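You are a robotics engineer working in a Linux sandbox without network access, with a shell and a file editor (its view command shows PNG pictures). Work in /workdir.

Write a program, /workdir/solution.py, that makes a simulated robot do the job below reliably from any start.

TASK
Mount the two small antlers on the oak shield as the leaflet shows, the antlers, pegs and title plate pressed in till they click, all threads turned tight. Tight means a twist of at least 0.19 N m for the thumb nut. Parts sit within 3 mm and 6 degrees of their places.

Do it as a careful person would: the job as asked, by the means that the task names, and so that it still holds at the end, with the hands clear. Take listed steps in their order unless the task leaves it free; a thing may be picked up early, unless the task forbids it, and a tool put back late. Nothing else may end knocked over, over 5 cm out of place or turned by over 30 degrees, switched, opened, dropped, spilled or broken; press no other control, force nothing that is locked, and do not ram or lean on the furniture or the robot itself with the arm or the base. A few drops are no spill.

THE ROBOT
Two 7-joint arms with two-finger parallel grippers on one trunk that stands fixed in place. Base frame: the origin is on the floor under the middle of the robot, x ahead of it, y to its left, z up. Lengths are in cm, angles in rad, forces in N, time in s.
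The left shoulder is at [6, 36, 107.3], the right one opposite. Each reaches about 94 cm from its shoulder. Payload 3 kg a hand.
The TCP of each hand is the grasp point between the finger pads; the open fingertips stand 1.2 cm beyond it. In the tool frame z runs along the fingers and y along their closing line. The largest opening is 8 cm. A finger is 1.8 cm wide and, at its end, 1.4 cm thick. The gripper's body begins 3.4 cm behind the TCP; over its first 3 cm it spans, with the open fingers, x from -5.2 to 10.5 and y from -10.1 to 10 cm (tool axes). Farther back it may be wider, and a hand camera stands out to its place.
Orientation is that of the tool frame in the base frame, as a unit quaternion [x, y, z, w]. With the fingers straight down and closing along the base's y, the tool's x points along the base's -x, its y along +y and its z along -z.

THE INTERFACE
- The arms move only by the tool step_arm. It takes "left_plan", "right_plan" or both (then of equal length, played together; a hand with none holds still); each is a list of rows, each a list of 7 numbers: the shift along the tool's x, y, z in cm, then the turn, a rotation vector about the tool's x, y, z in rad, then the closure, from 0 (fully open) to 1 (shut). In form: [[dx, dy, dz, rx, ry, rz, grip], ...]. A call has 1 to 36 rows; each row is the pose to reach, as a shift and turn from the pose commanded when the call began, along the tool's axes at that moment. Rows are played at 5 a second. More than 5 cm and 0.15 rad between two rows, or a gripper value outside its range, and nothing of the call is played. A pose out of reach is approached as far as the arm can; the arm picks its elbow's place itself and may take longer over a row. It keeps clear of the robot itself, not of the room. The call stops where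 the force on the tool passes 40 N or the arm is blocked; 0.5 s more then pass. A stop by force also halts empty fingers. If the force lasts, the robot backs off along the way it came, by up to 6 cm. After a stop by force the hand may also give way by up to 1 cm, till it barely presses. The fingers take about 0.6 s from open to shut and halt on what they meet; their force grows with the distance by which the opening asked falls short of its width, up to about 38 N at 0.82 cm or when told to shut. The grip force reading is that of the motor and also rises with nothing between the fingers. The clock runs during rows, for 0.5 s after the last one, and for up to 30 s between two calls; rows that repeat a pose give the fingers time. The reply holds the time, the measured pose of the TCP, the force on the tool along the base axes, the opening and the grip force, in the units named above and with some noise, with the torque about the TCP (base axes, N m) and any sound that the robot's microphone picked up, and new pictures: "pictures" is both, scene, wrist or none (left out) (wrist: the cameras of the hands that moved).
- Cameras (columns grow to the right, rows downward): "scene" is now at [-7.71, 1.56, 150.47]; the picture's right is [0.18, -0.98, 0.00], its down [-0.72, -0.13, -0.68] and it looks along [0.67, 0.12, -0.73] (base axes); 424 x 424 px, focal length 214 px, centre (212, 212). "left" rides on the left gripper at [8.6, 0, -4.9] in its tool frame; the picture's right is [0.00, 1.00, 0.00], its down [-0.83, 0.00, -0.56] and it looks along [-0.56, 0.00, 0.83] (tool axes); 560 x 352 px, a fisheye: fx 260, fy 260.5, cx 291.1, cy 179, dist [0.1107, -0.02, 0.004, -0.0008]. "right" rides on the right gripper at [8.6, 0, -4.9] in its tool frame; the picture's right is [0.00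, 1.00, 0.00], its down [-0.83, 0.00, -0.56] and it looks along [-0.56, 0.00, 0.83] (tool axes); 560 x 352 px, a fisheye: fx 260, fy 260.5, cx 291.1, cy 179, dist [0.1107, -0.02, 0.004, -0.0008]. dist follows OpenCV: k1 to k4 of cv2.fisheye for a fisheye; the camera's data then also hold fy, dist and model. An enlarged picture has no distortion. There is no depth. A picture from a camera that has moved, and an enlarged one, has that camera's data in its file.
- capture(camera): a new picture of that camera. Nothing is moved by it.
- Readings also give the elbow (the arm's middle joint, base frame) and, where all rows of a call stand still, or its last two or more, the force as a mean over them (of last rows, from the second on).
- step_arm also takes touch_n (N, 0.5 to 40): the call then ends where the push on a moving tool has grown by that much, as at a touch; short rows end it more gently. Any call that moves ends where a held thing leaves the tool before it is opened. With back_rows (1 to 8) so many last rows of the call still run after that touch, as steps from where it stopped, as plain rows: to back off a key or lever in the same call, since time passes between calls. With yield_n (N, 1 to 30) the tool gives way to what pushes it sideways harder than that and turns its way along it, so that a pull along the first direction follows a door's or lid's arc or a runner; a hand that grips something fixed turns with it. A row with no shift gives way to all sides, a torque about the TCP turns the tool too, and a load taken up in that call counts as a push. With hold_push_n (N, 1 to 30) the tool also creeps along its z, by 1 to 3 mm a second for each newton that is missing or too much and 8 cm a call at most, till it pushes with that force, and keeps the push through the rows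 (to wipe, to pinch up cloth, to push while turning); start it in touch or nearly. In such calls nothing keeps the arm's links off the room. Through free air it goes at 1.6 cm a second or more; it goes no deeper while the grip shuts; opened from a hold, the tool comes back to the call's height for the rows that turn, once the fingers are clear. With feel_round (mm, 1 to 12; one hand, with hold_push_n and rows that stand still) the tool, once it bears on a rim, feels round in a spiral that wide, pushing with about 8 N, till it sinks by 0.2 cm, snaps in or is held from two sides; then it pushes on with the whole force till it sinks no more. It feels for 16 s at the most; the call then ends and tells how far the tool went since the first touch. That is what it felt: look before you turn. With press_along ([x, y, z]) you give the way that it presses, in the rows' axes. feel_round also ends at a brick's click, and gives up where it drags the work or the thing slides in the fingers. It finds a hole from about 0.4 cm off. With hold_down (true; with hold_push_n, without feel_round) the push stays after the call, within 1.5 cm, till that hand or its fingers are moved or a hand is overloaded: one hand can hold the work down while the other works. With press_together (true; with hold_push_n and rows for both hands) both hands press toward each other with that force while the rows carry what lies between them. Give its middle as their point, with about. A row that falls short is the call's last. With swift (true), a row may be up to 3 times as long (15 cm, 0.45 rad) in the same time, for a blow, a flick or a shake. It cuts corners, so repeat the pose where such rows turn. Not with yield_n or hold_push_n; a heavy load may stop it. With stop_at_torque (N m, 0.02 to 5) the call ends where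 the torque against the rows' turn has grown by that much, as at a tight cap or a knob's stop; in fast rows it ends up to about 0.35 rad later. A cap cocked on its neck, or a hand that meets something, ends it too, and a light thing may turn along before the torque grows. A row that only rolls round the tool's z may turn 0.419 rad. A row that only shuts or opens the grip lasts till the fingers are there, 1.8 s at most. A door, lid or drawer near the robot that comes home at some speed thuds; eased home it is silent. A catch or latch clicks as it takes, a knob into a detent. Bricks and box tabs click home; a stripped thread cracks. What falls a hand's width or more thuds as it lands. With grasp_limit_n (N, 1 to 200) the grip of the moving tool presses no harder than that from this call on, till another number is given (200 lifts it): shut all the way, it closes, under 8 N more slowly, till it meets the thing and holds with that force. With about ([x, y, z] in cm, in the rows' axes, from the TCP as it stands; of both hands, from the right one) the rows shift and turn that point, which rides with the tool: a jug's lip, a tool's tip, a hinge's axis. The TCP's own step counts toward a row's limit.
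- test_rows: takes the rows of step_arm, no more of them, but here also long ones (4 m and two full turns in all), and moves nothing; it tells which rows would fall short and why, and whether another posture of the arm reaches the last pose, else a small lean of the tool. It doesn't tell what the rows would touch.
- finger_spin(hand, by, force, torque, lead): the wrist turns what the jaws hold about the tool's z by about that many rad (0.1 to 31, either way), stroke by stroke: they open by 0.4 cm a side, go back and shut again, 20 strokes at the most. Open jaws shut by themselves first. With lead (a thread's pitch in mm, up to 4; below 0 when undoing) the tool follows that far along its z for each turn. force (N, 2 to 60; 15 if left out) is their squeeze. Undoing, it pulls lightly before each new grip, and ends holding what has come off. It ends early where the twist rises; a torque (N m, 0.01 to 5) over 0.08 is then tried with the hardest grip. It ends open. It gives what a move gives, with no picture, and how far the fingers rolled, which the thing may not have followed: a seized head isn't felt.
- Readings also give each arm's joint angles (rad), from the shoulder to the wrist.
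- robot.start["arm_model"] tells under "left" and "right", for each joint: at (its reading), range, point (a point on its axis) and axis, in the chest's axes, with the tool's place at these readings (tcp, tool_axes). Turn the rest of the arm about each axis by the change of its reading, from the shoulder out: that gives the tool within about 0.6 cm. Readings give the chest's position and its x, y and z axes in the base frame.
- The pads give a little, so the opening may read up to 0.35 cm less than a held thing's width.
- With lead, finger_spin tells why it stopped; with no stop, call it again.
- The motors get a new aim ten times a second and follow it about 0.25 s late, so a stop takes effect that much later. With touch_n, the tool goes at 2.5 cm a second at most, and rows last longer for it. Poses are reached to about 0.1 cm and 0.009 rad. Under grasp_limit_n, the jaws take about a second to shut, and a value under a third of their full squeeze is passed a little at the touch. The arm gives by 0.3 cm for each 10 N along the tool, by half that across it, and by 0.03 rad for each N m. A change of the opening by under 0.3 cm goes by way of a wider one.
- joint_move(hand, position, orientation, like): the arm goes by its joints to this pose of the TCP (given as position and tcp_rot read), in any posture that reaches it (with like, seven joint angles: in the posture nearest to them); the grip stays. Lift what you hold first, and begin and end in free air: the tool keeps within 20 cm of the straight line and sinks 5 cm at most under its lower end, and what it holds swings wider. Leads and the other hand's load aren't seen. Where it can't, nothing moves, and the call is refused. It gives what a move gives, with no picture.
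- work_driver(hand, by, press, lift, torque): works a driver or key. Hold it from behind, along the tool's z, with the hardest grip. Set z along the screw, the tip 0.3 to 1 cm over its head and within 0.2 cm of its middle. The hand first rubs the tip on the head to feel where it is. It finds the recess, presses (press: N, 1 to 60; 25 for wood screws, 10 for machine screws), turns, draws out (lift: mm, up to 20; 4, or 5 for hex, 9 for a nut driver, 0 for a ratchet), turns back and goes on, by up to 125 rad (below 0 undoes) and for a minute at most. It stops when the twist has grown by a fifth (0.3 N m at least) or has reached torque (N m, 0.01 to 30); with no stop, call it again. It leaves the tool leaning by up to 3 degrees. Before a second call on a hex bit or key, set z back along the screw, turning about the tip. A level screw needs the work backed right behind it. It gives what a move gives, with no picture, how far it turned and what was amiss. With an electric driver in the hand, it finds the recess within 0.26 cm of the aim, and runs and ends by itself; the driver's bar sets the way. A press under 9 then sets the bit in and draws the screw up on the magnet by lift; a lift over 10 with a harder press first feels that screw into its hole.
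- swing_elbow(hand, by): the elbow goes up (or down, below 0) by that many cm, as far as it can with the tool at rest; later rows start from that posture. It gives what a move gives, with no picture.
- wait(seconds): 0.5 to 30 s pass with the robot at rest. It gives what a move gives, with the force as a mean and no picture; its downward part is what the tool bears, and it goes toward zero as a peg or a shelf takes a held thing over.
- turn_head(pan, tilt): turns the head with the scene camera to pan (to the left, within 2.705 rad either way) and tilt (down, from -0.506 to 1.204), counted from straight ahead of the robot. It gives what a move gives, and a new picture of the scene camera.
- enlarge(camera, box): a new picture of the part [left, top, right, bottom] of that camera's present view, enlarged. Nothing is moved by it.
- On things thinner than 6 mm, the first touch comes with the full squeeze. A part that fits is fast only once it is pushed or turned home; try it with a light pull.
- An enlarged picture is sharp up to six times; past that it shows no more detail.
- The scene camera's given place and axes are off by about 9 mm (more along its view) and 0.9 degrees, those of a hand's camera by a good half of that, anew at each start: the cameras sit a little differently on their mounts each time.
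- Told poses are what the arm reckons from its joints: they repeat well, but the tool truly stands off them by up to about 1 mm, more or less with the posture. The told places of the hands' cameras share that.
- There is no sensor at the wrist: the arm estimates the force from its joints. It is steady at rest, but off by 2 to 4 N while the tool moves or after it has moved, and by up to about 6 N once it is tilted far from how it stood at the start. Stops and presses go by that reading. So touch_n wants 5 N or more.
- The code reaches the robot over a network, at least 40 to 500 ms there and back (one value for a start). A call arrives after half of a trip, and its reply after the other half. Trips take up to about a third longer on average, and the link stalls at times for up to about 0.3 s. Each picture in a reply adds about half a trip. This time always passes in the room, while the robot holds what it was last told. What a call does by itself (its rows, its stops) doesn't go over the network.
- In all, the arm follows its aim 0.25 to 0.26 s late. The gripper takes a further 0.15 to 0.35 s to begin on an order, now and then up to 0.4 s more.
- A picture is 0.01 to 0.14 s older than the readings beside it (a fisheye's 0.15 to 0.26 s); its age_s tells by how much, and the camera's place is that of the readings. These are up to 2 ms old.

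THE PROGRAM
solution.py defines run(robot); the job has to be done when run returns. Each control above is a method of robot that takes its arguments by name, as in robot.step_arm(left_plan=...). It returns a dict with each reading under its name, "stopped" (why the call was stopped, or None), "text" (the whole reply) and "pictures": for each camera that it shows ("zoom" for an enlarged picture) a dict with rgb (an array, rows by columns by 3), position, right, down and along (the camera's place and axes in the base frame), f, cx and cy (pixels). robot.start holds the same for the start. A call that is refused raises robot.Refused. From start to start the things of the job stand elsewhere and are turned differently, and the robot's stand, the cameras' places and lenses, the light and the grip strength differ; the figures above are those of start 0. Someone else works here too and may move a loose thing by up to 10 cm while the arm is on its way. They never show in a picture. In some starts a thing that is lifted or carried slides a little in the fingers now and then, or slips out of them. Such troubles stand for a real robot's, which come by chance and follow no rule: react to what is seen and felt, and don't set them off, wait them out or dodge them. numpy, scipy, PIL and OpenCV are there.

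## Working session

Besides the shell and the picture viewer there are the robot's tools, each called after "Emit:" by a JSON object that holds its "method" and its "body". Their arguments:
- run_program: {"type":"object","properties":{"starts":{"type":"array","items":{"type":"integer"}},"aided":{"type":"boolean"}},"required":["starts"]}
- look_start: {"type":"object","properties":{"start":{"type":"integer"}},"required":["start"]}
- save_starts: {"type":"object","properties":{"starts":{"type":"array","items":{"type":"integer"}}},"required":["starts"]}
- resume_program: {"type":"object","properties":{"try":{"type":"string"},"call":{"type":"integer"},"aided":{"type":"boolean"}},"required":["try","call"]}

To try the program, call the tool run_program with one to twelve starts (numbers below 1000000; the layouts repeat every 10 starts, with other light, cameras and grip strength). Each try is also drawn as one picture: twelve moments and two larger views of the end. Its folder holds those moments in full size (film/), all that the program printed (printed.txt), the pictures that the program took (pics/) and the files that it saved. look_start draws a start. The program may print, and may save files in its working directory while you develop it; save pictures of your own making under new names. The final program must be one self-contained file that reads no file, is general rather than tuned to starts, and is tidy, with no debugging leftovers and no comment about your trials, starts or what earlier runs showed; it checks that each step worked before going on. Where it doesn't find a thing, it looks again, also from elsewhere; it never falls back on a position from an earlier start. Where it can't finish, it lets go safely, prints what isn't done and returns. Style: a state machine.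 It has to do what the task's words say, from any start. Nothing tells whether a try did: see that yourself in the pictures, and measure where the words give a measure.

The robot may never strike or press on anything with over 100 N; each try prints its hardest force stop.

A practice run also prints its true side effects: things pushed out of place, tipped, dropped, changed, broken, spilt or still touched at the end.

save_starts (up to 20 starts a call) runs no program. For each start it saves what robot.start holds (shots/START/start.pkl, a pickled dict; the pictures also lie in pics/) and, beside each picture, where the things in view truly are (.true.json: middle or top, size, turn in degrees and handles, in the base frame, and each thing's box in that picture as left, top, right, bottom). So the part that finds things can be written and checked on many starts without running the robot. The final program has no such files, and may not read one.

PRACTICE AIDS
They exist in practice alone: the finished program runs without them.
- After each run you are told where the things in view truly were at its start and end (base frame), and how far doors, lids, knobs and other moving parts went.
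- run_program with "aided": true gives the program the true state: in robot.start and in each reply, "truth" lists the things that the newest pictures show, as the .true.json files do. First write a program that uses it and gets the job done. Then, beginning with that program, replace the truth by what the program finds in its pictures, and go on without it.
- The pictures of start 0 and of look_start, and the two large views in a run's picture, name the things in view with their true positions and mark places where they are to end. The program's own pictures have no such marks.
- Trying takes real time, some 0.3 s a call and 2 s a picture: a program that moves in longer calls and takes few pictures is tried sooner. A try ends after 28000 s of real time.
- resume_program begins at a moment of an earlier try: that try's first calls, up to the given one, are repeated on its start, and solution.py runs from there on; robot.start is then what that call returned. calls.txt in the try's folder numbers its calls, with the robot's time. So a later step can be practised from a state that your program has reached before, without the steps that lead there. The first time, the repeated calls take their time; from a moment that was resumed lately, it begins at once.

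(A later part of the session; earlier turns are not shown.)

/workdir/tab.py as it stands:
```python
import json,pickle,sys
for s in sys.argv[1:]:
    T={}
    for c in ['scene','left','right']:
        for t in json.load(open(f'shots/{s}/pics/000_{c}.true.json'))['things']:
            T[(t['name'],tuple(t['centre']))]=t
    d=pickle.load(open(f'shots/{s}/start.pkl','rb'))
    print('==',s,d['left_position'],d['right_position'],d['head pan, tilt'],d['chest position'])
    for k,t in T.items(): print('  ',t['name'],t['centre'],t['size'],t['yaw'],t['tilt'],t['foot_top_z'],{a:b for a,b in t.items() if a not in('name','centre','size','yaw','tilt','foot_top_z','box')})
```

```bash
cd /workdir/dev; cat s6_bench.py; cat dbg.py; cat x3.py
```

```text
# ---------------------------------------------------------------- the bench

KIT = ['shield', 'board', 'block', 'forked antler', 'three-point antler', 'pad', 'cover', 'tray', 'plate',
       'collar', 'collar', 'nut', 'nut', 'washer', 'washer', 'peg', 'peg', 'peg']     # large things first
GOOD = 0.62         # the share of a thing's edges that must agree with a picture


class Trouble(Exception):
    """A step did not go as it should."""


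class Thing:
    def __init__(self, kind):
        self.kind, self.shape = kind, SHAPES[kind]
        self.pose = None            # where it was last seen
        self.known = False          # whether it is taken to be there still
        self.seat = None            # its pose on the shield, once it is mounted
        self.legible = 0.0          # for the plate: how sure it is that its lettering runs along its x

    @property
    def middle(self):
        return apply(self.pose, self.shape.middle)

    def read(self, view):
        """Turns the plate's pose half round if its lettering says so, and tells whether it did."""
        if self.kind != 'plate' or unit(view.pose[:3, 3] - self.middle) @ self.pose[:3, 2] < 0.3:
            return False
        self.legible += legibility(view, self.pose) * min(1.0, view.scale(self.middle) / 12)
        if self.legible >= 0:
            return False
        self.pose, self.legible = self.pose @ flat(0, 0, 0, np.pi), -self.legible
        return True


def backed(hand, by):
    return hand @ flat(0, 0, -by)


class Bench:
    """The arms, and what is known of the things on the table."""

    def __init__(self, robot):
        self.arms = [Arm(robot, side, robot.start) for side in ('left', 'right')]
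        self.things = [Thing(kind) for kind in KIT]
        self.shield, self.board = self.things[:2]
        self.table = AREA

    def covers(self, *but):
        but = [*but, *(arm.load for arm in self.arms)]
        return [(thing.shape, thing.pose) for thing in self.things if thing.known and thing not in but]

    def room(self, *but, floor=0.0):
        return Room(self.covers(*but), self.table[1, 0], floor)

    def airspace(self):
        """The room for long moves, which stay over anything that may have been put in the way unseen."""
        return self.room(floor=6.0 if self.shield.known else 15.0)

    def mounted(self):
        return [thing for thing in self.things if thing.seat is not None]

    def loose(self):
        return [thing for thing in self.things if thing.seat is None and thing.kind in PARTS]

    def put(self, thing, T):
        thing.pose, thing.known = T, True
        for part in self.mounted() if thing is self.shield else ():
            part.pose = T @ part.seat

    # moving

    def lifts(self, arm, room, hands):
        """How far the hand with its load has to rise from each of some poses to be well clear."""
        lifts = room.hand_lifts(arm, hands, np.full(len(hands), min(arm.width, 8.0)), 3.0, (1.6,))[0]
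        if arm.load:
            held = apply(inv(arm.grasp), arm.load.shape.body)
            lifts = np.maximum(lifts, room.lift(np.array([apply(T, held) for T in hands]), 2.0))
        return lifts + 1.5

    def travel(self, arm, goal):
        """Brings the hand over all that stands in the way to the pose goal, with the other hand out of the way."""
        for other in self.arms:
            if other is not arm:
                self.park(other)
        self.cruise(arm, goal)

    def cruise(self, arm, goal):
        way = np.array([arm.pose] + arm.way([goal], 2.0))
        lifts = self.lifts(arm, self.airspace() if norm((goal - arm.pose)[:2, 3]) > 4 else self.room(), way)
        height = (way[:, 2, 3] + lifts).max()
        corners = [shifted(T, max(height - T[2, 3], 0) * UP) for T in (arm.pose, goal)] if lifts.max() > 0 else []
        stops = [T for T, end in zip(corners, (arm.pose, goal)) if gap(T, end)[0] > 0.1]
        stopped = arm.go(*stops, goal, pace=3.0 if arm.load else 4.5)['stopped']
        if stopped:
            raise Trouble(stopped)
        if gap(arm.pose, goal)[0] > 0.3 or gap(arm.pose, goal)[1] > 0.03:
            arm.settle(goal)

    def park(self, arm):
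        home = hand_pose(arm.shoulder + [36.0, 0.0, -4.0], 0.0)
        if gap(arm.pose, home)[0] > 3:
            self.cruise(arm, home)

    def peer(self, arm, point, distance, yaw, lean=0.0):
        """A picture of the point from that far off, the hand turned to yaw and leaning as much as its reach asks."""
        side, room = np.cross(unit((point - arm.shoulder) * [1, 1, 0]), UP), self.airspace()
        for turn, more in product((0.0, 0.4, -0.4), (0.0, 0.15, 0.3, 0.45, 0.6)):
            T = hand_pose((0, 0, 0), yaw + turn, min(lean + more, 0.7) * side)
            T = shifted(T, point - apply(T @ MOUNT, [0, 0, distance]))
            T = shifted(T, max(self.lifts(arm, room, T[None]).item(), 0) * UP)
            if arm.strain(T) < 2.5:
                if not arm.load:
                    arm.aim_jaws(8.0)
                self.travel(arm, T)
                return [arm.look()]
        return []

    def circle_round(self, arm, point, distance, turns):
        """Pictures of a point from several sides, each taken when it is asked for."""
        for turn in turns:
            yield from self.peer(arm, point, distance, arm.bearing(point, -UP) + turn)

    # seeing

    def match(self, thing, T, views, span, sigma, step=0.2, pivot=None):
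        riders = self.mounted() if thing is self.shield else []
        return fit(thing.shape, T, views, span, sigma, pivot, self.covers(thing, *riders), step,
                   [(part.shape, part.seat) for part in riders])

    def locate(self, thing, view):
        """Measures anew where a thing lies that is about where it was; tells whether the view shows it."""
        shield = thing is self.shield
        turn = 0.0 if not thing.shape.turns and tilt_of(thing.pose) < 0.3 else 0.05 + 0.3 / thing.shape.radius
        sigma = [0.5, 0.5, 0.05, 0.004, 0.004, 0.1] if shield else [0.5, 0.5, 0.04, 0.015, 0.015, turn]
        best = self.match(thing, thing.pose, [view], [0.3, 0.3, 0, 0, 0, 0.2 * turn], sigma)
        if best.match < 0.7:
            wide = self.match(thing, thing.pose, [view], [1.6, 1.6, 0, 0, 0, 1.5 * turn], sigma)
            best = wide if wide.match > best.match + 0.05 else best
        if best.match < (0.48 if shield else GOOD) or best.seen < 0.2:
            return False
        self.put(thing, lying(best.pose, TABLE) if shield else best.pose)
        return True

    def find(self, thing, scan, anyhow=False):
        """Looks for a thing in a scan, lying as usual or anyhow; tells whether it is there."""
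        shape, shield = thing.shape, thing is self.shield
        covers = self.covers(thing, *(self.mounted() if shield else ()))
        reach, turn = 2.4 if shield else 0.8, 0.12 * (shape.turns > 0 or anyhow)
        if thing.kind == 'tray':
            guesses = [(0.5, flat(*sheet.pose[:2, 3], TABLE, yaw_of(sheet.pose)) @ flat(0, y, 0))
                       for sheet in self.things if sheet.kind in ('pad', 'cover') and sheet.known for y in (-4.5, 4.5)]
        else:
            guesses = scan.guesses(shape, covers, shape.ups if anyhow else shape.ups[:1],
                                   (0, 1.6) if thing.kind in ('pad', 'cover') else (0,), 8 if anyhow else 4)
        if shield:
            guesses += [(score, shifted(thing.pose, apply(T, shape.middle) - thing.middle)) for score, T in guesses[:3]]
        found = []
        for score, T in guesses:
            points = apply(T, spread(shape.body, 20))
            views = sorted(scan.views, key=lambda view: -view.shows(points, covers).mean() * view.scale(T[:3, 3]))[:4]
            best = self.match(thing, T, views, [reach, reach, 0, 0, 0, turn], [1, 1, 0.05, 0.01, 0.01, 0.2], 0.25)
            if thing.kind in PARTS and (anyhow or thing.kind == 'plate' or 'antler' in thing.kind):
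                free = self.match(thing, best.pose, views, [0.6, 0.6, 0.9, 0, 0, 0], [1, 1, 0.6, 0.1, 0.1, 0.2], 0.25)
                if anyhow and free.match < 0.85:
                    free = self.match(thing, free.pose, views, [0.3, 0.3, 0.3, 0.3, 0.3, 0], [1, 1, 1, 0.3, 0.3, 0.3], 0.25)
                best = free if free.match > best.match + 0.03 else best
            if best.match > (0.48 if shield else GOOD) and best.seen > 0.3:
                found.append((score + best.match, best.pose, views))
        if found:
            _, T, views = max(found, key=lambda entry: entry[0])
            self.put(thing, T if thing.kind in PARTS else lying(T, TABLE))
            thing.legible = 0.0
            for view in views:
                thing.read(view)
        return bool(found)

    def sweep(self, arm, turn=0.0):
        """Pictures of the arm's side of the table: a row from the near edge, then a row from farther out."""
        ys = arm.shoulder[1] + np.array([-22.0, 0.0, 22.0] if arm.sign > 0 else [40.0, 18.0])
        spots = [((71.0, y, TABLE), 36.0, turn, 0.0) for y in ys]
        spots += [((77.0, y, TABLE), 34.0, turn + np.pi, 0.5) for y in ys[::-1]]
        return [view for point, *rest in spots for view in self.peer(arm, np.array(point), *rest)]

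    def sight(self, thing, views):
        """Finds a large flat thing in the view that shows it best; views disagree till their camera is checked."""
        fits = [self.match(thing, T, [view], [1.0, 1.0, 1.2, 0, 0, 0.1], [1, 1, 1, 0.02, 0.02, 0.2], 0.3)
                for view in views for _, T in Scan([view], AREA).guesses(thing.shape, (), [UP], (0,), 3)]
        fits = [f for f in fits if f.seen > 0.6 and f.match > GOOD]
        if not fits:
            raise Trouble(f'no {thing.kind} is to be seen')
        self.put(thing, lying(max(fits, key=lambda f: f.match + 0.3 * f.seen).pose, TABLE))

    def adjust(self, arm, thing, views):
        """Finds how the arm's camera sits by looking at a flat thing from all round; gives the new views."""
        close = list(self.circle_round(arm, thing.middle, 20.0, (-2.3, -0.8, 0.7, 2.2)))
        for reach, lift in ((3.0, 2.0), (1.0, 0.5), (0.3, 0.0), (0.0, 0.0)):
            fits = [self.match(thing, thing.pose, [view], [reach, reach, lift, 0, 0, 0.015 * reach],
                               [1, 1, 1, 0.02, 0.02, 0.05], 0.3) for view in views + close]
            fits = [f for f in fits if f.seen > 0.5 and f.match > 0.5]
            if len(fits) < 4:
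                raise Trouble(f'the {thing.kind} shows too badly to check the camera by')
            thing.pose = calibrate(arm.camera, [f.sights[0] for f in fits], thing.pose, not lift)
        if np.median([gap(f.pose, thing.pose)[0] for f in fits[-3:]]) > 0.2:
            raise Trouble(f'the pictures of the {thing.kind} disagree')
        return close

    def survey(self, turn):
        """Sets up both cameras and finds all that can be seen."""
        views = []
        for thing in self.things:
            thing.known = False
        for arm, mark in zip(self.arms, (self.shield, self.board)):
            own = self.sweep(arm, turn)
            learn_table(arm.camera, own)
            self.sight(mark, own)
            views += own + self.adjust(arm, mark, own)
        self.table = Scan(views, AREA).table()
        scan = Scan(views, self.table + [[-1], [1]])
        for thing in self.things[2:]:
            self.find(thing, scan)

    def nearest_arm(self, point):
        return min(self.arms, key=lambda arm: norm(arm.shoulder - point) - 8 * arm.sign)

    def search(self, thing):
        """Looks for a missing thing: round where it was last seen, then all over the table, twice."""
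        thing.known, bounds = False, self.table + [[-1], [1]]
        if thing.pose is not None:
            point = np.r_[np.clip(thing.middle[:2], *(self.table + [[4], [-4]])), TABLE + 1]
            views = list(self.circle_round(self.nearest_arm(point), point, 25.0, (2.0, 0.0, -2.0)))
            if views and self.find(thing, Scan(views, np.clip(point[:2] + [[-24], [24]], *bounds)), True):
                return True
        for turn in (0.0, 1.3):
            if self.find(thing, Scan([view for arm in self.arms for view in self.sweep(arm, turn)], bounds), True):
                return True
        return False

    def recheck(self, view, near):
        """Marks as missing the loose things beside the thing near that the view should show but does not."""
        for thing in self.loose():
            if thing.known and thing is not near and norm(thing.middle - near.middle) < 12 + thing.shape.radius:
                still = self.match(thing, thing.pose, [view], [0.4, 0.4, 0, 0, 0, 0], [0.5, 0.5, 0.1, 0.02, 0.02, 0.05])
                thing.known = still.match > 0.35 or still.seen < 0.85


# ---- debugging
import pickle, time, traceback
np.set_printoptions(precision=2,suppress=True,linewidth=200)
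LOG=[]; OUT=[]; DBG={'tag':'','job':None}
KIND={'oak shield':'shield','backing pad':'pad','walnut block':'block','leather cover':'cover','thick washer':'washer','brass collar':'collar','thumb nut':'nut','title plate':'plate','hanging peg':'peg','forked antler':'forked antler','three-point antler':'three-point antler'}
_print=print
def note(*a): OUT.append(f"{DBG['R'].n:4d} "+' '.join(str(x) for x in a))
def print(*a): note('PRINT',*a); _print(DBG['R'].n,DBG['tag'],*[str(x)[:110] for x in a])
class Spy:
    def __init__(s,r): s.r=r; s.start=r.start; s.Refused=r.Refused; s.n=0; s.truth=r.start.get('truth'); s.last=r.start
    def __getattr__(s,name):
        f=getattr(s.r,name)
        def g(**k):
            j=DBG['job']
            r=f(**k); s.n+=1; s.last=r
            if r.get('truth'): s.truth=r['truth']
            for c,p in (r.get('pictures') or {}).items():
                h=k.get('camera',c); arm=[a for a in j.bench.arms if a.side==h][0]
                q=dict(p); q['rgb']=cv2.imencode('.png',p['rgb'])[1]
                LOG.append(dict(n=s.n,cam=c,hand=h,pic=q,truth=r.get('truth'),tag=DBG['tag'],width=arm.width,fits=[],load=[(arm.load.kind,inv(arm.grasp))] if arm.load else []))
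            if name in('step_arm','finger_spin'):
                h=k.get('hand') or ('left' if 'left_plan' in k else 'right'); o={a:b for a,b in k.items() if not a.endswith('_plan') and a not in('hand','press_along')}
                extra=[l for l in r['text'].split('\n') if not l.startswith(('left_','right_','chest','head','time','left joints','right joints','taken'))]
                if o or extra: note('   ',h[0],o,np.array(r[h+'_position']),'w',r[h+'_width'],'F',np.array(r[h+'_contact_force']),'Tz',r[h+'_ft_torque'][2],' | '.join(extra).replace('the commanded pose','cp').replace('the force on the tool changed by as much as was asked; cp now lies on the row\'s line, as far along as the tool got','TOUCH')[:230])
            return r
        return g
def snapshot(j):
    b=j.bench
    return dict(things=[(t.kind,t.pose,t.known,t.seat,t.legible) for t in b.things],table=b.table,cams=[(a.camera.fix,a.camera.table,a.camera.rise) for a in b.arms],steps=len(j.steps))
SNAP={}
def _wrap_state(name):
    f=getattr(Job,name)
    def g(self,*a,**k):
        DBG['tag']=(self.steps[0][0][:6] if self.steps else 'end')+'.'+name; t=time.time()
        if name=='choose': SNAP[DBG['R'].n]=snapshot(self)
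        note('==',DBG['tag'],'tries',self.tries,'t',DBG['R'].last.get('time'))
        r=f(self,*a,**k)
        if name=='survey': note('   cams',[(x.camera.fix[:3,3],np.degrees(rotvec(x.camera.fix[:3,:3])),round(x.camera.rise,2)) for x in self.bench.arms],'unknown',[t.kind for t in self.bench.things if not t.known])
        if name=='choose' and r==self.pick:
            p=self.plan; note('   plan',p.arm.side,round(p.cost,1),'w',round(p.width,2),'at',self.thing.pose[:3,3],'G',p.grasp[:3,3],p.grasp[:3,2],'spot',None if p.spot is None else p.spot[:3,3],round(time.time()-t,1),'s')
        return r
    g.__name__=name; setattr(Job,name,g)
for _n in 'survey choose draw pick set_down insert push_home release check screw done recover finish'.split(): _wrap_state(_n)
_fit=fit
def fit(shape,T,views,span,sigma,*a,**k):
    f=_fit(shape,T,views,span,sigma,*a,**k); kind=[n for n,s in SHAPES.items() if s is shape][0]
    if len(views)==1 and LOG and not DBG['tag'].endswith('survey'):
        LOG[-1]['fits'].append((kind,T,f.pose,f.match,f.seen)); LOG[-1]['fix']=views[0].camera.fix
        c=apply(f.pose,shape.middle if kind!='shield' else [0,.77,3.5]); tr=[t for t in (LOG[-1]['truth'] or []) if KIND.get(t['name'])==kind]; e=''
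        if tr and 'antler' not in kind:
            t=min(tr,key=lambda t:norm(np.array(t['centre'])-c)); e=f"err {c-t['centre']} tilt {np.degrees(tilt_of(f.pose)):.1f}/{t['tilt']}"
        note('      fit',kind,f'm{f.match:.2f} s{f.seen:.2f} d',apply(f.pose,shape.middle)-apply(T,shape.middle),np.degrees(rotvec(f.pose[:3,:3]@T[:3,:3].T)).round(1),e)
    elif len(views)>1: note('      multi',kind,f'm{f.match:.2f} s{f.seen:.2f}',f.pose[:3,3],f.pose[2,:3],round(np.degrees(yaw_of(f.pose))))
    return f
def run(robot):
    R=DBG['R']=Spy(robot); j=DBG['job']=Job(R); t=time.time()
    try:
        if RESUME:
            s=pickle.loads(RESUME); b=j.bench; b.table=s['table']; j.steps=[t for t in j.steps if not ONLY or t[0][:3] in ONLY]; j.steps=j.steps[len(j.steps)-s['steps']:]; j.surveyed=True
            for th,(k,p,kn,se,le) in zip(b.things,s['things']): th.pose,th.known,th.seat,th.legible=p,kn,se,le
            for a,(fx,tb,ri) in zip(b.arms,s['cams']): a.camera.fix,a.camera.table,a.camera.rise=fx,tb,ri; a.aim_jaws(a.width)
            R.n=s['n']; j.survey=j.choose
        if ONLY: j.steps=[s for s in j.steps if s[0][:3] in ONLY]
        if STOP_AT:
            ch=j.choose
            def choose(): return None if j.steps and j.steps[0][0]==STOP_AT else ch()
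            j.choose=choose
        j.run()
    except Exception: note(traceback.format_exc()); _print(traceback.format_exc()[-900:])
    finally:
        open('trace.txt','w').write('\n'.join(OUT)+'\n'); pickle.dump(LOG,open('log.pkl','wb')); pickle.dump(SNAP,open('snap.pkl','wb')); _print('real',round(time.time()-t),'pics',len(LOG))

def run(robot):
    arm=Arm(robot,'left',robot.start)
    tr=robot.start['truth']; b=[t for t in tr if 'block' in t['name']][0]; _print(b)
    c=np.array(b['centre']); yaw=np.radians(b['yaw']); k=0
    def shot(T,box):
        nonlocal k
        if not np.isfinite(arm.strain(T)): _print('skip'); return
        arm.go(shifted(arm.pose,max(0,96-arm.pose[2,3])*UP),shifted(T,max(0,96-T[2,3])*UP),T)
        r=robot.enlarge(camera='left',box=box); cv2.imwrite(f'b{k}.png',r['pictures']['zoom']['rgb'][...,::-1]); k+=1
    for y,p,d in ((0,0,22),(np.pi,0.45,22),(0,-0.55,22),(np.pi,-0.25,22),(np.pi/2,-0.3,22),(-np.pi/2,-0.3,22)):
        T=hand_pose((0,0,0),y)@twist([0,0,0,0,-p,0]); T=shifted(T,c-apply(T@MOUNT,[0,0,d])); shot(T,[171,99,411,259])
    for x in (-13,0,13,26):
        pt=np.array([101,c[1]-30+x,84.]); T=hand_pose((0,0,0),0)@twist([0,0,0,0,0.5,0]); T=shifted(T,pt-apply(T@MOUNT,[0,0,30])); shot(T,[141,69,441,289])
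```

```bash
cd /workdir/dev; cat s3_vision.py s3b_scan.py; cat x2.py; ls /workdir/runs | tail -12
```

```text
# ---------------------------------------------------------------- pictures

MOUNT = frame((8.59, 0.0, -4.86), rot(y=-0.5974) @ rot(z=np.pi / 2))
TINTS = np.array([[1, 0, -1], [-0.5, 1, -0.5], [1 / 3, 1 / 3, 1 / 3]], np.float32)
COLOURS = {     # warmth, greenness and lightness against those of the table: their middle and their spread
    'table': ((0.0, 0.0, -0.1), (0.08, 0.04, 0.4)),
    'oak': ((1.17, 0.08, 0.0), (0.16, 0.05, 0.4)),
    'felt': ((0.18, 0.32, -0.4), (0.12, 0.07, 0.35)),
    'walnut': ((0.8, -0.03, -0.6), (0.25, 0.05, 0.35)),
    'steel': ((0.35, -0.01, 0.5), (0.12, 0.04, 0.35)),
    'brass': ((1.5, 0.35, -0.1), (0.35, 0.11, 0.55)),
    'gilt': ((1.17, 0.23, 0.15), (0.22, 0.06, 0.4)),
    'bone': ((0.52, 0.03, 0.2), (0.17, 0.04, 0.35)),
    'pine': ((0.73, 0.02, 0.15), (0.1, 0.035, 0.35)),
}
OPPONENT = np.array([[0.33, 0.33, 0.33], [0.7, 0.0, -0.7], [-0.6, 1.2, -0.6]], np.float32)


def make_finger():
    """The finger on the tool's +y side, with its pad at y = 0."""
    s = Shape()
    for half, section in ((0.9, ((0.0, -0.6), (0.0, 1.2), (1.3, 1.2), (1.4, -0.6))),
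                          (1.05, ((0.6, -0.6), (1.4, -0.6), (1.3, -2.0), (2.6, -2.0), (1.1, -3.5), (2.6, -3.5)))):
        s.pieces.append(np.array([(x, y, z) for x in np.linspace(-half, half, 3) for y, z in section]))
    return s


def make_seams():
    """Where the dark pads meet the pale fingers of the open hand."""
    s = Shape()
    for side in (1, -1):
        s.line((0.87, side * 4.937, -0.62), (0.87, side * 4.937, 0.45), UP, UP, n=8)
        s.line((0.65, side * 4.71, -0.82), (-0.65, side * 4.71, -0.82), UP, UP, n=8)
    return s.edges


FINGER, SEAMS = make_finger(), make_seams()


class Camera:
    """What is learnt about a hand's camera."""

    def __init__(self):
        self.fix = np.eye(4)        # how it sits on its mount
        self.rise = 0.0             # how much higher its hand stands than the arm tells
        self.table = None           # the table's colour as it sees it


class View:
    """One picture of a hand's camera."""

    def __init__(self, picture, camera, width, load=()):
        self.camera, self.width, self.rgb = camera, width, picture['rgb']
        self.load = load            # (shape, pose in the tool's frame) of what the hand holds
        axes = np.array([picture['right'], picture['down'], picture['along']], float).T
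        self.told = frame(picture['position'], Rotation.from_matrix(axes).as_matrix())
        self.f = np.array([picture['f'], picture.get('fy', picture['f'])])
        self.centre = np.array([picture['cx'], picture['cy']]) - 0.5
        self.dist = picture.get('dist')
        self.size = np.array(self.rgb.shape[1::-1])
        self.feat = cv2.GaussianBlur(self.rgb.astype(np.float32) @ OPPONENT.T, (0, 0), 0.8)
        grain = self.feat - cv2.GaussianBlur(self.feat, (0, 0), 2.0)
        self.noise = float(np.median(norm(grain, axis=2)))
        self.cache = {}

    @property
    def pose(self):
        return shifted(self.told, self.camera.rise * UP) @ self.camera.fix

    @property
    def tool(self):
        return shifted(self.told, self.camera.rise * UP) @ inv(MOUNT)

    def project(self, points, pose=None):
        return lens(apply(inv(self.pose if pose is None else pose), points), self.f, self.centre, self.dist)

    def scale(self, point):
        """Pixels for each cm at this point."""
        return self.f[0] / norm(point - self.pose[:3, 3])

    def within(self, uv, margin=3):
        return (uv > margin).all(-1) & (uv < self.size - 1 - margin).all(-1)

    def pick(self, image, uv):
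        q = np.clip(np.rint(uv), 0, self.size - 1).astype(int)
        return image[q[..., 1], q[..., 0]]

    def hand(self):
        fingers = [(FINGER, flat(0, 0, 0, turn) @ flat(0, self.width / 2, 0)) for turn in (0, np.pi)]
        return [(shape, self.tool @ T) for shape, T in (*fingers, *self.load)]

    def shows(self, points, covers=(), margin=0.1):
        """Which points lie in the picture, behind neither the hand nor the (shape, pose) pairs in covers."""
        shown = self.within(self.project(points), 5)
        for shape, T in self.hand() + list(covers):
            shown[shown] = ~shape.hides(T, points[shown], self.pose[:3, 3], margin)
        return shown

    def skyline(self, covers):
        """For each pixel, the height at which its ray meets the hand or the covers at the earliest."""
        sky = np.zeros(self.size[::-1], np.float32)
        pieces = [apply(T, corners) for shape, T in self.hand() + list(covers) for corners, _ in shape.hulls]
        for points in sorted(pieces, key=lambda points: points[:, 2].max()):
            own = apply(inv(self.pose), points)
            own = own[own[:, 2] > 0.3]
            if len(own) > 2:
                uv = np.clip(lens(own, self.f, self.centre, self.dist), -3000, 3000)
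                cv2.fillConvexPoly(sky, cv2.convexHull(np.rint(uv).astype(np.int32)), float(points[:, 2].max()))
        return cv2.dilate(sky, np.ones((3, 3)))

    @cached_property
    def tint(self):
        return np.log(cv2.GaussianBlur(self.rgb.astype(np.float32), (0, 0), 1.0) + 4) @ TINTS.T

    def likeness(self, colour):
        """How well each pixel has this colour, from 0 to 1."""
        middle, spread_ = np.array(COLOURS[colour], np.float32)
        off = (((self.tint - self.camera.table - middle) / spread_) ** 2).sum(2)
        return 1 / (1 + (off / 5) ** 3)

    def slopes(self, blur):
        """Products of the colour gradients, relative to the brightness, at this blur."""
        blur = round(2 ** (round(2 * np.log2(max(blur, 0.7))) / 2), 2)
        if blur not in self.cache:
            smooth = cv2.GaussianBlur(self.feat, (0, 0), blur)
            gain = np.hypot(blur, 1.2) * 2.5 / (smooth[..., :1] + 8)
            gy, gx = (g * gain for g in np.gradient(smooth, axis=(0, 1)))
            self.cache[blur] = np.stack([(gx * gx).sum(2), (gx * gy).sum(2), (gy * gy).sum(2)], -1)
        return self.cache[blur]

    def find_edges(self, uv, normal, reach):
        """How far along each normal the nearest strong edge lies, and how much to trust it."""
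        s = np.arange(-np.ceil(reach) - 1.5, np.ceil(reach) + 1.6, 0.5)
        tangent = normal[:, ::-1] * [1, -1]
        profile = 0
        for side in (-1.5, 0.0, 1.5):
            q = ((uv + side * tangent)[:, None] + s[None, :, None] * normal[:, None]).astype(np.float32)
            profile = profile + cv2.remap(self.feat, q[..., 0], q[..., 1], cv2.INTER_LINEAR,
                                          borderMode=cv2.BORDER_REPLICATE) / 3
        slope = norm(profile[:, 4:] - profile[:, :-4], axis=2)
        s = s[2:-2]
        peak = (slope[:, 1:-1] >= slope[:, :-2]) & (slope[:, 1:-1] > slope[:, 2:])
        k = 1 + np.argmax(slope[:, 1:-1] * peak * np.exp(-(s[1:-1] / reach) ** 2), 1)
        i = np.arange(len(uv))
        a, b, c = slope[i, k - 1], slope[i, k], slope[i, k + 1]
        offset = s[k] + 0.25 * np.clip((a - c) / np.minimum(a - 2 * b + c, -1e-6), -1, 1)
        floor = 2.0 * self.noise + 0.02 * profile[..., 0].mean(1)
        return offset, np.clip(b / floor - 0.8, 0, 1) * peak[i, k - 1]


def lens(v, f, centre, dist):
    """Pixels of points given in a camera's own frame."""
    if dist is None:
        return v[..., :2] / np.maximum(v[..., 2:], 1e-3) * f + centre
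    r = np.maximum(norm(v[..., :2], axis=-1, keepdims=True), 1e-9)
    a = np.minimum(np.arctan2(r, v[..., 2:]), 1.6)
    a2 = a * a
    return v[..., :2] / r * a * (1 + a2 * (dist[0] + a2 * (dist[1] + a2 * (dist[2] + a2 * dist[3])))) * f + centre


class Sight:
    """The edges that one view shows of a shape, which sits at offset on a thing that stands at T."""

    def __init__(self, view, shape, T, covers, offset=np.eye(4)):
        self.view, self.shape, self.offset = view, shape, offset
        own, _, weights = shape.contour(apply(inv(T @ offset), view.pose[:3, 3]))
        self.shown = view.shows(apply(T @ offset, own), covers)
        self.share = (weights * self.shown).sum() / max(weights.sum(), 1e-9)

    def place(self, T, pivot):
        """Works out the edges' pixels and normals, and how they move with a twist about pivot."""
        view, T = self.view, T @ self.offset
        own, tangents, weights = self.shape.contour(apply(inv(T), view.pose[:3, 3]))
        points = apply(T, own)
        uv = view.project(points)
        self.keep = keep = (weights > 0) & self.shown & view.within(uv)
        points, self.own, self.uv, self.weight = points[keep], own[keep], uv[keep], weights[keep]
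        moves = [tangents[keep] @ T[:3, :3].T] + [np.tile(a, (len(points), 1)) for a in pivot[:3, :3].T]
        moves += [np.cross(a, points - pivot[:3, 3]) for a in pivot[:3, :3].T]
        motion = np.moveaxis(view.project(points + 1e-3 * np.array(moves)) - self.uv, 0, -1) * 1e3
        self.normal, self.motion = unit(motion[..., 0])[:, ::-1] * [1, -1], motion[..., 1:]
        return len(points)


def moved(T, pivot, x):
    return pivot @ twist(x) @ inv(pivot) @ T


def search(sights, T, pivot, span, step):
    """The pose on a grid of twists about pivot whose edges lie best on those of the pictures."""
    arm = np.abs(apply(inv(pivot) @ T, sights[0].shape.body)).max(0)
    lever = np.r_[1, 1, 1, np.hypot(arm[1], arm[2]), np.hypot(arm[0], arm[2]), np.hypot(arm[0], arm[1])]
    while np.prod(2 * np.ceil(span * lever / step) + 1) > 6000:
        step *= 1.15
    grid = np.stack(np.meshgrid(*[np.linspace(-s, s, 2 * int(np.ceil(s * k / step)) + 1)
                                  for s, k in zip(span, lever)]), -1).reshape(-1, 6)
    score, total = np.zeros(len(grid)), 1e-9
    for sight in sights:
        some = slice(None, None, 1 + sight.place(T, pivot) // 220)
        view, n, w = sight.view, sight.normal[some], sight.weight[some]
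        uv = sight.uv[some] + np.moveaxis(sight.motion[some] @ grid.T, -1, 0)
        j = view.pick(view.slopes(0.45 * step * view.scale(T[:3, 3])), uv)
        strength = np.sqrt(np.maximum((j * np.c_[n[:, 0] ** 2, 2 * n[:, 0] * n[:, 1], n[:, 1] ** 2]).sum(2), 0))
        score += (strength / (strength + 0.2)) @ w
        total += w.sum()
    score = score / total - 0.01 * ((grid / np.maximum(span, 1e-9)) ** 2).sum(1)
    return moved(T, pivot, grid[np.argmax(score)]), step


class Fit:
    """A pose, the share of the visible edges that agree with it, and the share that is visible."""

    def __init__(self, pose, sights):
        self.pose, self.sights = pose, sights
        agree = sum((s.weight * s.trust)[np.abs(s.miss) < max(1.5, 0.035 * s.view.scale(pose[:3, 3]))].sum()
                    for s in sights)
        self.match = agree / max(sum(s.weight.sum() for s in sights), 1e-9)
        self.seen = max((s.share for s in sights), default=0.0)


def refine(sights, T, pivot, sigma, prior, reach):
    """Least squares on the edges; sigma is how far each part of the twist from prior is trusted."""
    sigma = np.maximum(np.asarray(sigma, float), 1e-4)
    change = inv(pivot) @ T @ inv(prior) @ pivot
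    x = np.r_[change[:3, 3], rotvec(change[:3, :3])]
    for shrink in (1.0, 1.0, 0.7, 0.5, 0.35, 0.25, 0.2, 0.2):
        sights = [s for s in sights if s.place(T, pivot)]
        rows = [np.zeros((0, 9))]
        for s in sights:
            pixels = max(2.5, shrink * reach * s.view.scale(T[:3, 3]))
            s.miss, s.trust = s.view.find_edges(s.uv, s.normal, pixels)
            rows.append(np.c_[np.einsum('na,nak->nk', s.normal, s.motion), s.miss, s.weight * s.trust,
                              np.full(len(s.uv), pixels)])
        rows = np.vstack(rows)
        A, b, weight, dx = rows[:, :6], rows[:, 6], rows[:, 7], np.zeros(6)
        for k in range(5):
            w = 0.1 * weight / (1 + ((b - A @ dx) / (rows[:, 8] * (0.6 if k < 2 else 0.3))) ** 2)
            dx = np.linalg.solve((A.T * w) @ A + np.diag(sigma ** -2), (A.T * w) @ b - x / sigma ** 2)
        x += dx
        T = moved(prior, pivot, x)
    return Fit(T, sights)


def fit(shape, T, views, span, sigma, pivot=None, covers=(), step=0.2, riders=()):
    """Finds a shape's pose near T: on a grid of twists about pivot within span first, then finely.

    riders are (shape, offset) pairs that move with it, and whose edges count as its own.
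    """
    members = [(shape, np.eye(4)), *riders]

    def sighted(pose):
        hiding = [(own, pose @ offset) for own, offset in members]
        sights = [Sight(view, own, pose, [*covers, *hiding[:k], *hiding[k + 1:]], offset)
                  for view in views for k, (own, offset) in enumerate(members)]
        return [sight for sight in sights if sight.share > 0.04]

    prior, span = T, np.array(span, float)
    pivot = frame(apply(T, shape.middle)) if pivot is None else pivot
    sights = sighted(T)
    while span.any() and sights:
        T, used = search(sights, T, pivot, span, step)
        span, sights = span * 0.35 * (used > 1.4 * step), sighted(T)
    return refine(sights, T, pivot, sigma, prior, step)


def calibrate(camera, sights, T, close_up):
    """Corrects the camera by sights of a flat thing at about T, and if close_up by the fingers; gives its pose."""
    seams = []
    for view in (s.view for s in sights if close_up and s.view.width > 7.9):
        uv, ahead = (view.project(apply(view.tool, SEAMS[:, :3] + step * SEAMS[:, 3:6])) for step in (0, 1e-3))
        normal = unit(ahead - uv)[:, ::-1] * [1, -1]
        seams.append((view, uv, normal, *view.find_edges(uv, normal, 6.0)))

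    def misses(x):
        rows = [x[:6] / [1, 1, 1, 0.02, 0.02, 0.02], x[6:7] / 0.1]
        for s in sights:
            pose = shifted(s.view.told, x[6] * UP) @ twist(x[:6])
            uv = s.view.project(apply(T @ flat(x[7], x[8], 0, x[9]), s.own), pose)
            rows.append(0.5 * (((uv - s.uv) * s.normal).sum(1) - s.miss) * np.sqrt(s.weight * s.trust))
        for view, uv, normal, miss, trust in seams:
            now = view.project(SEAMS[:, :3], MOUNT @ twist(x[:6]))
            rows.append(0.4 * (((now - uv) * normal).sum(1) - miss) * np.sqrt(trust))
        return np.concatenate(rows)

    x = least_squares(misses, np.zeros(10), loss='soft_l1', f_scale=0.5, x_scale='jac').x
    camera.fix, camera.rise = twist(x[:6]), x[6]
    return T @ flat(x[7], x[8], 0, x[9])


def legibility(view, T):
    """How much better the lettering reads if the plate stands at T than if it stands half a turn round."""
    cells = level(grid((-0.744, -3.14), (0.75, 3.15), 0.0125)[::-1, :, ::-1], 1.7)
    uv = view.project(apply(T, cells)).astype(np.float32).reshape(120, -1, 2)
    face = -cv2.resize(cv2.remap(view.feat[..., 0], uv, None, cv2.INTER_LINEAR), (63, 10), interpolation=cv2.INTER_AREA)
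    right, wrong = (cv2.matchTemplate(face, np.ascontiguousarray(text), cv2.TM_CCOEFF_NORMED).max()
                    for text in (LETTERING, LETTERING[::-1, ::-1]))
    return float(right - wrong)


# ---------------------------------------------------------------- finding things

AREA = np.array([[48.0, -36.0], [108.0, 80.0]])     # the corners of the place where things are looked for
CELL = 0.4
LAYERS = 26


def learn_table(camera, views):
    """The table's colour is that of the bluer part of what the views show at the table's height."""
    points = level(grid(*AREA, 1.0), TABLE)
    tints = np.vstack([view.pick(view.tint, view.project(points[view.shows(points)])) for view in views])
    blue = np.median(tints[tints[:, 0] < np.percentile(tints[:, 0], 40)], 0)
    camera.table = np.median(tints[norm(tints[:, :2] - blue[:2], axis=1) < 0.12], 0)


def relief(covers, xy, margin=0.0):
    """The height of the highest of the (shape, pose) pairs, or of the table, over places xy."""
    return np.max([np.full(len(xy), TABLE)] + [shape.heights(T, xy, margin)[1] for shape, T in covers], 0)


class Scan:
    """Views laid over a grid of cells above the table, in which things show by their colours."""

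    def __init__(self, views, box):
        self.views, self.box = views, box
        self.xy = grid(*box, CELL)
        self.pixels = {}

    def layer(self, k):
        """For each view, the pixel of each cell of a layer, or -1."""
        if k not in self.pixels:
            self.pixels[k] = []
            for view in self.views:
                uv = view.project(level(self.xy, TABLE + CELL * k))
                index = np.rint(uv[:, 1]) * view.size[0] + np.rint(uv[:, 0])
                self.pixels[k].append(np.where(view.within(uv, 6), index, -1).astype(np.int32))
        return self.pixels[k]

    def fuse(self, colour, covers):
        """Gives a function that tells how well cells have the colour at heights z: 0 to 1, or 0.4 if hidden."""
        images = [(view.likeness(colour).ravel(), view.skyline(covers).ravel()) for view in self.views]
        layers = np.full((LAYERS, self.xy[..., 0].size), np.nan, np.float32)

        def read(cells, z):
            index = np.clip(np.rint((z - TABLE) / CELL), 0, LAYERS - 1).astype(int)
            for k in np.flatnonzero(np.bincount(index.ravel(), minlength=LAYERS) * np.isnan(layers[:, 0])):
                total, count = 0.004, 0.01
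                for (like, sky), at in zip(images, self.layer(k)):
                    shown = (at >= 0) & (sky[at] < TABLE + CELL * k + 0.01)
                    total, count = total + like[at] * shown, count + shown
                layers[k] = total / count
            return layers[index, cells]
        return read

    def cells(self, xy):
        q = np.clip(np.rint((xy - self.box[0]) / CELL), 0, np.array(self.xy.shape[:2]) - 1).astype(int)
        return q[..., 0] * self.xy.shape[1] + q[..., 1]

    def table(self):
        """The corners of the bare part of the table, which ends at the back where the leaflet stands."""
        bare = self.fuse('table', ())(self.cells(self.xy), np.full(self.xy.shape[:2], TABLE)) > 0.6
        x, y = self.xy[:, 0, 0], self.xy[0, :, 1]
        rows, columns = x[bare.sum(1) * CELL > 20], y[bare.sum(0) * CELL > 10]
        backs = [x[np.flatnonzero(column)[-1]] for column in bare.T if column.sum() * CELL > 10]
        return np.array([[rows[0], columns[0]], [np.percentile(backs, 20), columns[-1]]])

    def guesses(self, shape, covers, ups, lifts, count):
        """The likeliest poses of a shape that lies on the table or on the covers, or by lifts higher."""
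        read = self.fuse(shape.colour, covers)
        ground = relief(covers, self.xy.reshape(-1, 2))
        stride = 1 + int(shape.radius / 7)
        places = self.xy[::stride, ::stride].reshape(-1, 2)
        found = []
        for up in ups:
            rest = shape.resting(up)
            inner, outer = shape.stencil(rest)
            anchor = inner[np.argmin(norm(inner[:, :2] - inner[:, :2].mean(0), axis=1))].copy()
            rest = shifted(rest, [-anchor[0], -anchor[1], 0])
            inner[:, :2] -= anchor[:2]
            outer[:, :2] -= anchor[:2]
            turns = shape.turns if abs(rest[2, 2]) > 0.999 else 1
            n = int(2 * np.pi * norm(inner[:, :2], axis=1).max() / (2 * stride * CELL) / turns) + 1 if turns else 1
            at = self.cells(places)
            likely = np.max([read(at, ground[at] + anchor[2] + h) for h in (0, 0.8, 1.6, 2.4)], 0)
            centres = spread(places[likely > 0.42], 5000)
            for yaw in np.arange(n) * 2 * np.pi / n / max(turns, 1) if len(centres) else ():
                R = rot(z=yaw)[:2, :2]
                on, off = (self.cells(centres[:, None] + points[:, :2] @ R.T) for points in (inner, outer))
                base = np.maximum(np.sort(ground[on] - inner[:, 3], axis=1)[:, -3:][:, :1], TABLE)
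                for z in (base + lift for lift in lifts):
                    score = read(on, z + inner[:, 2]).mean(1) - read(off, z + outer[:, 2]).mean(1)
                    found += [(score[i], centres[i], z[i, 0], yaw, rest) for i in np.argsort(-score)[:60]]
        best = []
        for score, centre, z, yaw, rest in sorted(found, key=lambda guess: -guess[0])[:300]:
            T = flat(*centre, z, yaw) @ rest
            if score > 0.15 and len(best) < count and all(shape.apart(T, other) > 1.8 for _, other in best):
                best.append((score, T))
        return best

def run(robot):
    arm=Arm(robot,'left',robot.start); arm.grip=1.0
    def show(tag,r):
        _print(tag,np.array(r['left_position']),'w',r['left_width'],'F',r['left_contact_force'],'t',r['time'],[l[:150] for l in r['text'].split('\n') if not l.startswith(('left_','right_','chest','head','time','left joints','right joints','taken'))])
        c=robot.capture(camera='left'); _print('     ',[(t['centre'],t['yaw'],t['tilt'],t['foot_top_z']) for t in c['truth'] if t['name'].startswith(('forked','walnut','oak'))])
    down=[float(v) for v in -arm.pose[2,:3]]
    for f in (6,10,14,20,28):
        if not arm.clicked: show(f'push {f}',arm.play(arm.rows([arm.pose]*8),hold_push_n=f,press_along=down))
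018_start21
018_start22
018_start23
018_start24
018_start25
018_start26
019_start21
020_start23
021_start23
022_start24
023_start26
024_start23
```

```bash
cd /workdir/dev; cat t12.py; cat t11.py; cat lg.py; cat lz.py; python3 tab.py 3
```

```text
from lg import *
MID={'forked antler':np.array([-3.19,6.1,3.27]),'three-point antler':np.array([3.19,6.07,3.27])}
def rep(k,T,e):
    t=[t for t in e['truth'] if t['name']==k]
    if not t: return 'no truth'
    t=t[0]; c=apply(T,MID[k]); half=np.abs(T[2,:3])@np.array([9.5,15.4,10.6])/2
    return f"dc {np.round(c-t['centre'],1)} dyaw {np.degrees(wrap(yaw_of(T)-np.radians(t['yaw']))):5.1f} tilt {np.degrees(tilt_of(T)):4.1f}/{t['tilt']:2d}"
SIG=eval(sys.argv[1]); SPAN=eval(sys.argv[2])
for run in ['018_start%d'%i for i in (21,22,23,24,26)]:
    log,S,cams,view=getlog(run); T=None; shield=None
    for e in log:
        k='forked antler' if e['tag'].startswith('forked') else 'three-point antler' if e['tag'].startswith('three') else None
        if not k: continue
        fs=[f for f in e['fits'] if f[0]==k]; sh=SHAPES[k]
        for f in e['fits']:
            if f[0]=='shield' and f[3]>.5: shield=f[2]
        if e['tag'].endswith('pick') and fs:
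            v=view(e); v.load=()
            if T is None: T=frame(fs[0][2][:3,3],swing(fs[0][2][:3,:3]@unit(np.array([.305*(1 if k[0]=='t' else -1),-.657,.69])),UP)@fs[0][2][:3,:3])
            f=fit(sh,T,[v],[.3,.3,0,0,0,.02],[.5,.5,.04,.015,.015,.08]); T=f.pose; anchor=inv(T)@v.tool; last=f'pick m{f.match:.2f} '+rep(k,T,e)
        elif e['tag'].endswith(('insert',)) and fs:
            if T is not None: print(run[-2:],last); T=None
            v=view(e); v.load=(); P=v.tool@inv(anchor); piv=backed(v.tool,-.55); cov=[(SHAPES['block'],shield@PARTS['block'].seats[0])] if shield is not None else []
            a=fit(sh,P,[v],SPAN,SIG,piv,cov,0.1)
            b=fit(sh,P,[v],[.5,0,.5,.12,.45,.12],[.3,.1,.3,.1,.4,.1],piv,cov,0.12)
            print('  ',e['n'],'open',rep(k,P,e),f'| tight m{a.match:.2f}',rep(k,a.pose,e),f'| wide m{b.match:.2f}',rep(k,b.pose,e))
            if b.match>a.match+.1: anchor=inv(b.pose)@v.tool; print('     -> anchor moved')
        else: T=None
from off import *
import time
def ap(side,ss):
    spline = CubicSpline(np.arange(len(BEAM)), np.array(BEAM) * [side, 1, 1, 1])
    for s in ss:
        square = swing(UP, unit(spline(s, 1)[:3]))
        for angle in np.radians(np.arange(0, 180, 10)):
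            yield spline(s)[:3], square @ [np.cos(angle), np.sin(angle), 0], 2 * spline(s)[3], (0.55,), s
ups={'U':(0.305,-0.657,0.69),'D':(0.68,-0.6,0.43),'Dt':(0.85,-0.47,0.22),'A':(0.39,0.165,-0.905),'C':(-0.05,0.55,-0.83),'B':(-0.74,0.67,-0.03)}
for kind,side in (('forked antler',-1),('three-point antler',1)):
    sh=SHAPES[kind]; t=time.time(); G=pinches(sh,list(ap(side,(0.7,1.0,1.3,1.5,1.75,2.2,2.6,3.0,3.5,4,4.5,5)))); print(kind,len(G.costs),round(time.time()-t,1),{s:int((G.costs==s).sum()) for s in np.unique(G.costs)})
    L={}
    def leans(T,room,w=0.7):
        H=T@G.poses; lean=np.arccos(np.clip(-H[:,2,2],-1,1)); ok=lean<1.3
        opening=G.widths[:,None]+w*(FINGER_SKIN[:,1]>0.7); finger=FINGER_SKIN+opening[...,None]*[0,.5,0]
        R,at=H[:,:3,:3].transpose(0,2,1),H[:,None,:3,3]
        f=np.concatenate([finger,finger*[1,-1,1]],1)@R+at; b=BODY_SKIN@R+at
        l=np.maximum(room.lift(f,0.2)+.07,room.lift(b,.8)+.3)
        return np.where(l<=0,lean,9)
    bare=Room([],999)
    for n,u in ups.items(): L[n]=leans(flat(75,20,74)@sh.resting(np.array(u)*[side,1,1]),bare,1.1)
    S=flat(75,20,74); cov=[(SHAPES['shield'],S)]+[(SHAPES[k],S@T) for k,p in PARTS.items() for T in p.seats if 'antler' not in k or (side>0 and k[0]=='f')]
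    L['seat']=leans(S@PARTS[kind].seats[0],Room(cov,999))
    for a in ups:
        out=[]
        for b in L:
            m=np.maximum(L[a],L[b]); m=np.where((G.costs<=1.8)|(b!='seat'),m,9); k=m.argmin(); out.append(f"{b}:{np.degrees(m[k]):.0f}(s{G.costs[k]},{(m<0.9).sum()})" if m[k]<9 else f'{b}:-')
        print(a,' '.join(out))
    for s in np.unique(G.costs)[:6]:
        c=np.where(G.costs==s,L['U']**2+L['seat']**2,999); k=c.argmin(); print('  s',s,'U',np.degrees(L['U'][k]).round(),'seat',np.degrees(L['seat'][k]).round(),'z',G.poses[k][:3,2],'y',G.poses[k][:3,1],'x',G.poses[k][:3,0],'n',(np.maximum(L['U'],L['seat'])[G.costs==s]<.9).sum())
"""load a debug log"""
from off import *
def getlog(run):
    log=pickle.load(open(f'/workdir/runs/{run}/log.pkl','rb')); S=pickle.load(open(f'/workdir/runs/{run}/snap.pkl','rb')); cams={'left':Camera(),'right':Camera()}
    if S:
        for h,c in zip(cams,S[min(S)]['cams']): cams[h].fix,cams[h].table,cams[h].rise=(*c,0.0)[:3]
    def view(e):
        p=dict(e['pic']); p['rgb']=cv2.imdecode(p['rgb'],1); v=View(p,cams[e['hand']],e['width'],[(SHAPES[k],T) for k,T in e.get('load',[])]); v.e=e; return v
    return log,S,cams,view
if __name__=='__main__':
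    log,S,cams,view=getlog(sys.argv[1]); a,b=int(sys.argv[2]),int(sys.argv[3]); cols=int(sys.argv[4]) if len(sys.argv)>4 else 3; z=float(sys.argv[5]) if len(sys.argv)>5 else 1
    ims=[]
    for e in log:
        if a<=e['n']<=b:
            v=view(e); last={}
            for f in e['fits']:
                if f[0] not in last or f[3]>last[f[0]][3] : last[f[0]]=f
            im=draw(v,[(SHAPES[k],f[2]) for k,f in last.items()],zoom=z)
            cv2.putText(im,f"{e['n']} {e['tag']}",(4,16),0,.55,(255,255,0),1); ims.append(im)
    while len(ims)%cols: ims.append(0*ims[0])
    cv2.imwrite('/workdir/pics/a.png',np.vstack([np.hstack(ims[i:i+cols]) for i in range(0,len(ims),cols)])[...,::-1])
"""lz.py RUN kind n n n ... : crops round the fit of kind"""
from lg import *
log,S,cams,view=getlog(sys.argv[1]); ims=[]
for a in sys.argv[2:]:
    kind,n=a.split(':'); e=[e for e in log if e['n']==int(n)][0]; v=view(e)
    fs=[f for f in e['fits'] if f[0].startswith(kind)]; f=max(fs,key=lambda f:f[3]); sh=SHAPES[f[0]]
    z=5; im=draw(v,[(sh,f[2])],zoom=z); c=v.project(apply(f[2],sh.middle))*z; h=max(40,1.25*sh.radius*v.scale(apply(f[2],sh.middle)))*z
    im=cv2.copyMakeBorder(im,900,900,900,900,0)[int(c[1]-h)+900:int(c[1]+h)+900,int(c[0]-h)+900:int(c[0]+h)+900]
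    im=cv2.resize(im,(480,480),interpolation=cv2.INTER_AREA); cv2.putText(im,a+f' {f[3]:.2f}',(4,16),0,.55,(255,255,0),1); ims.append(im)
cols=min(4,len(ims))
while len(ims)%cols: ims.append(0*ims[0])
cv2.imwrite('/workdir/pics/a.png',np.vstack([np.hstack(ims[i:i+cols]) for i in range(0,len(ims),cols)])[...,::-1])
python3.13: can't open file '/workdir/dev/tab.py': [Errno 2] No such file or directory
```

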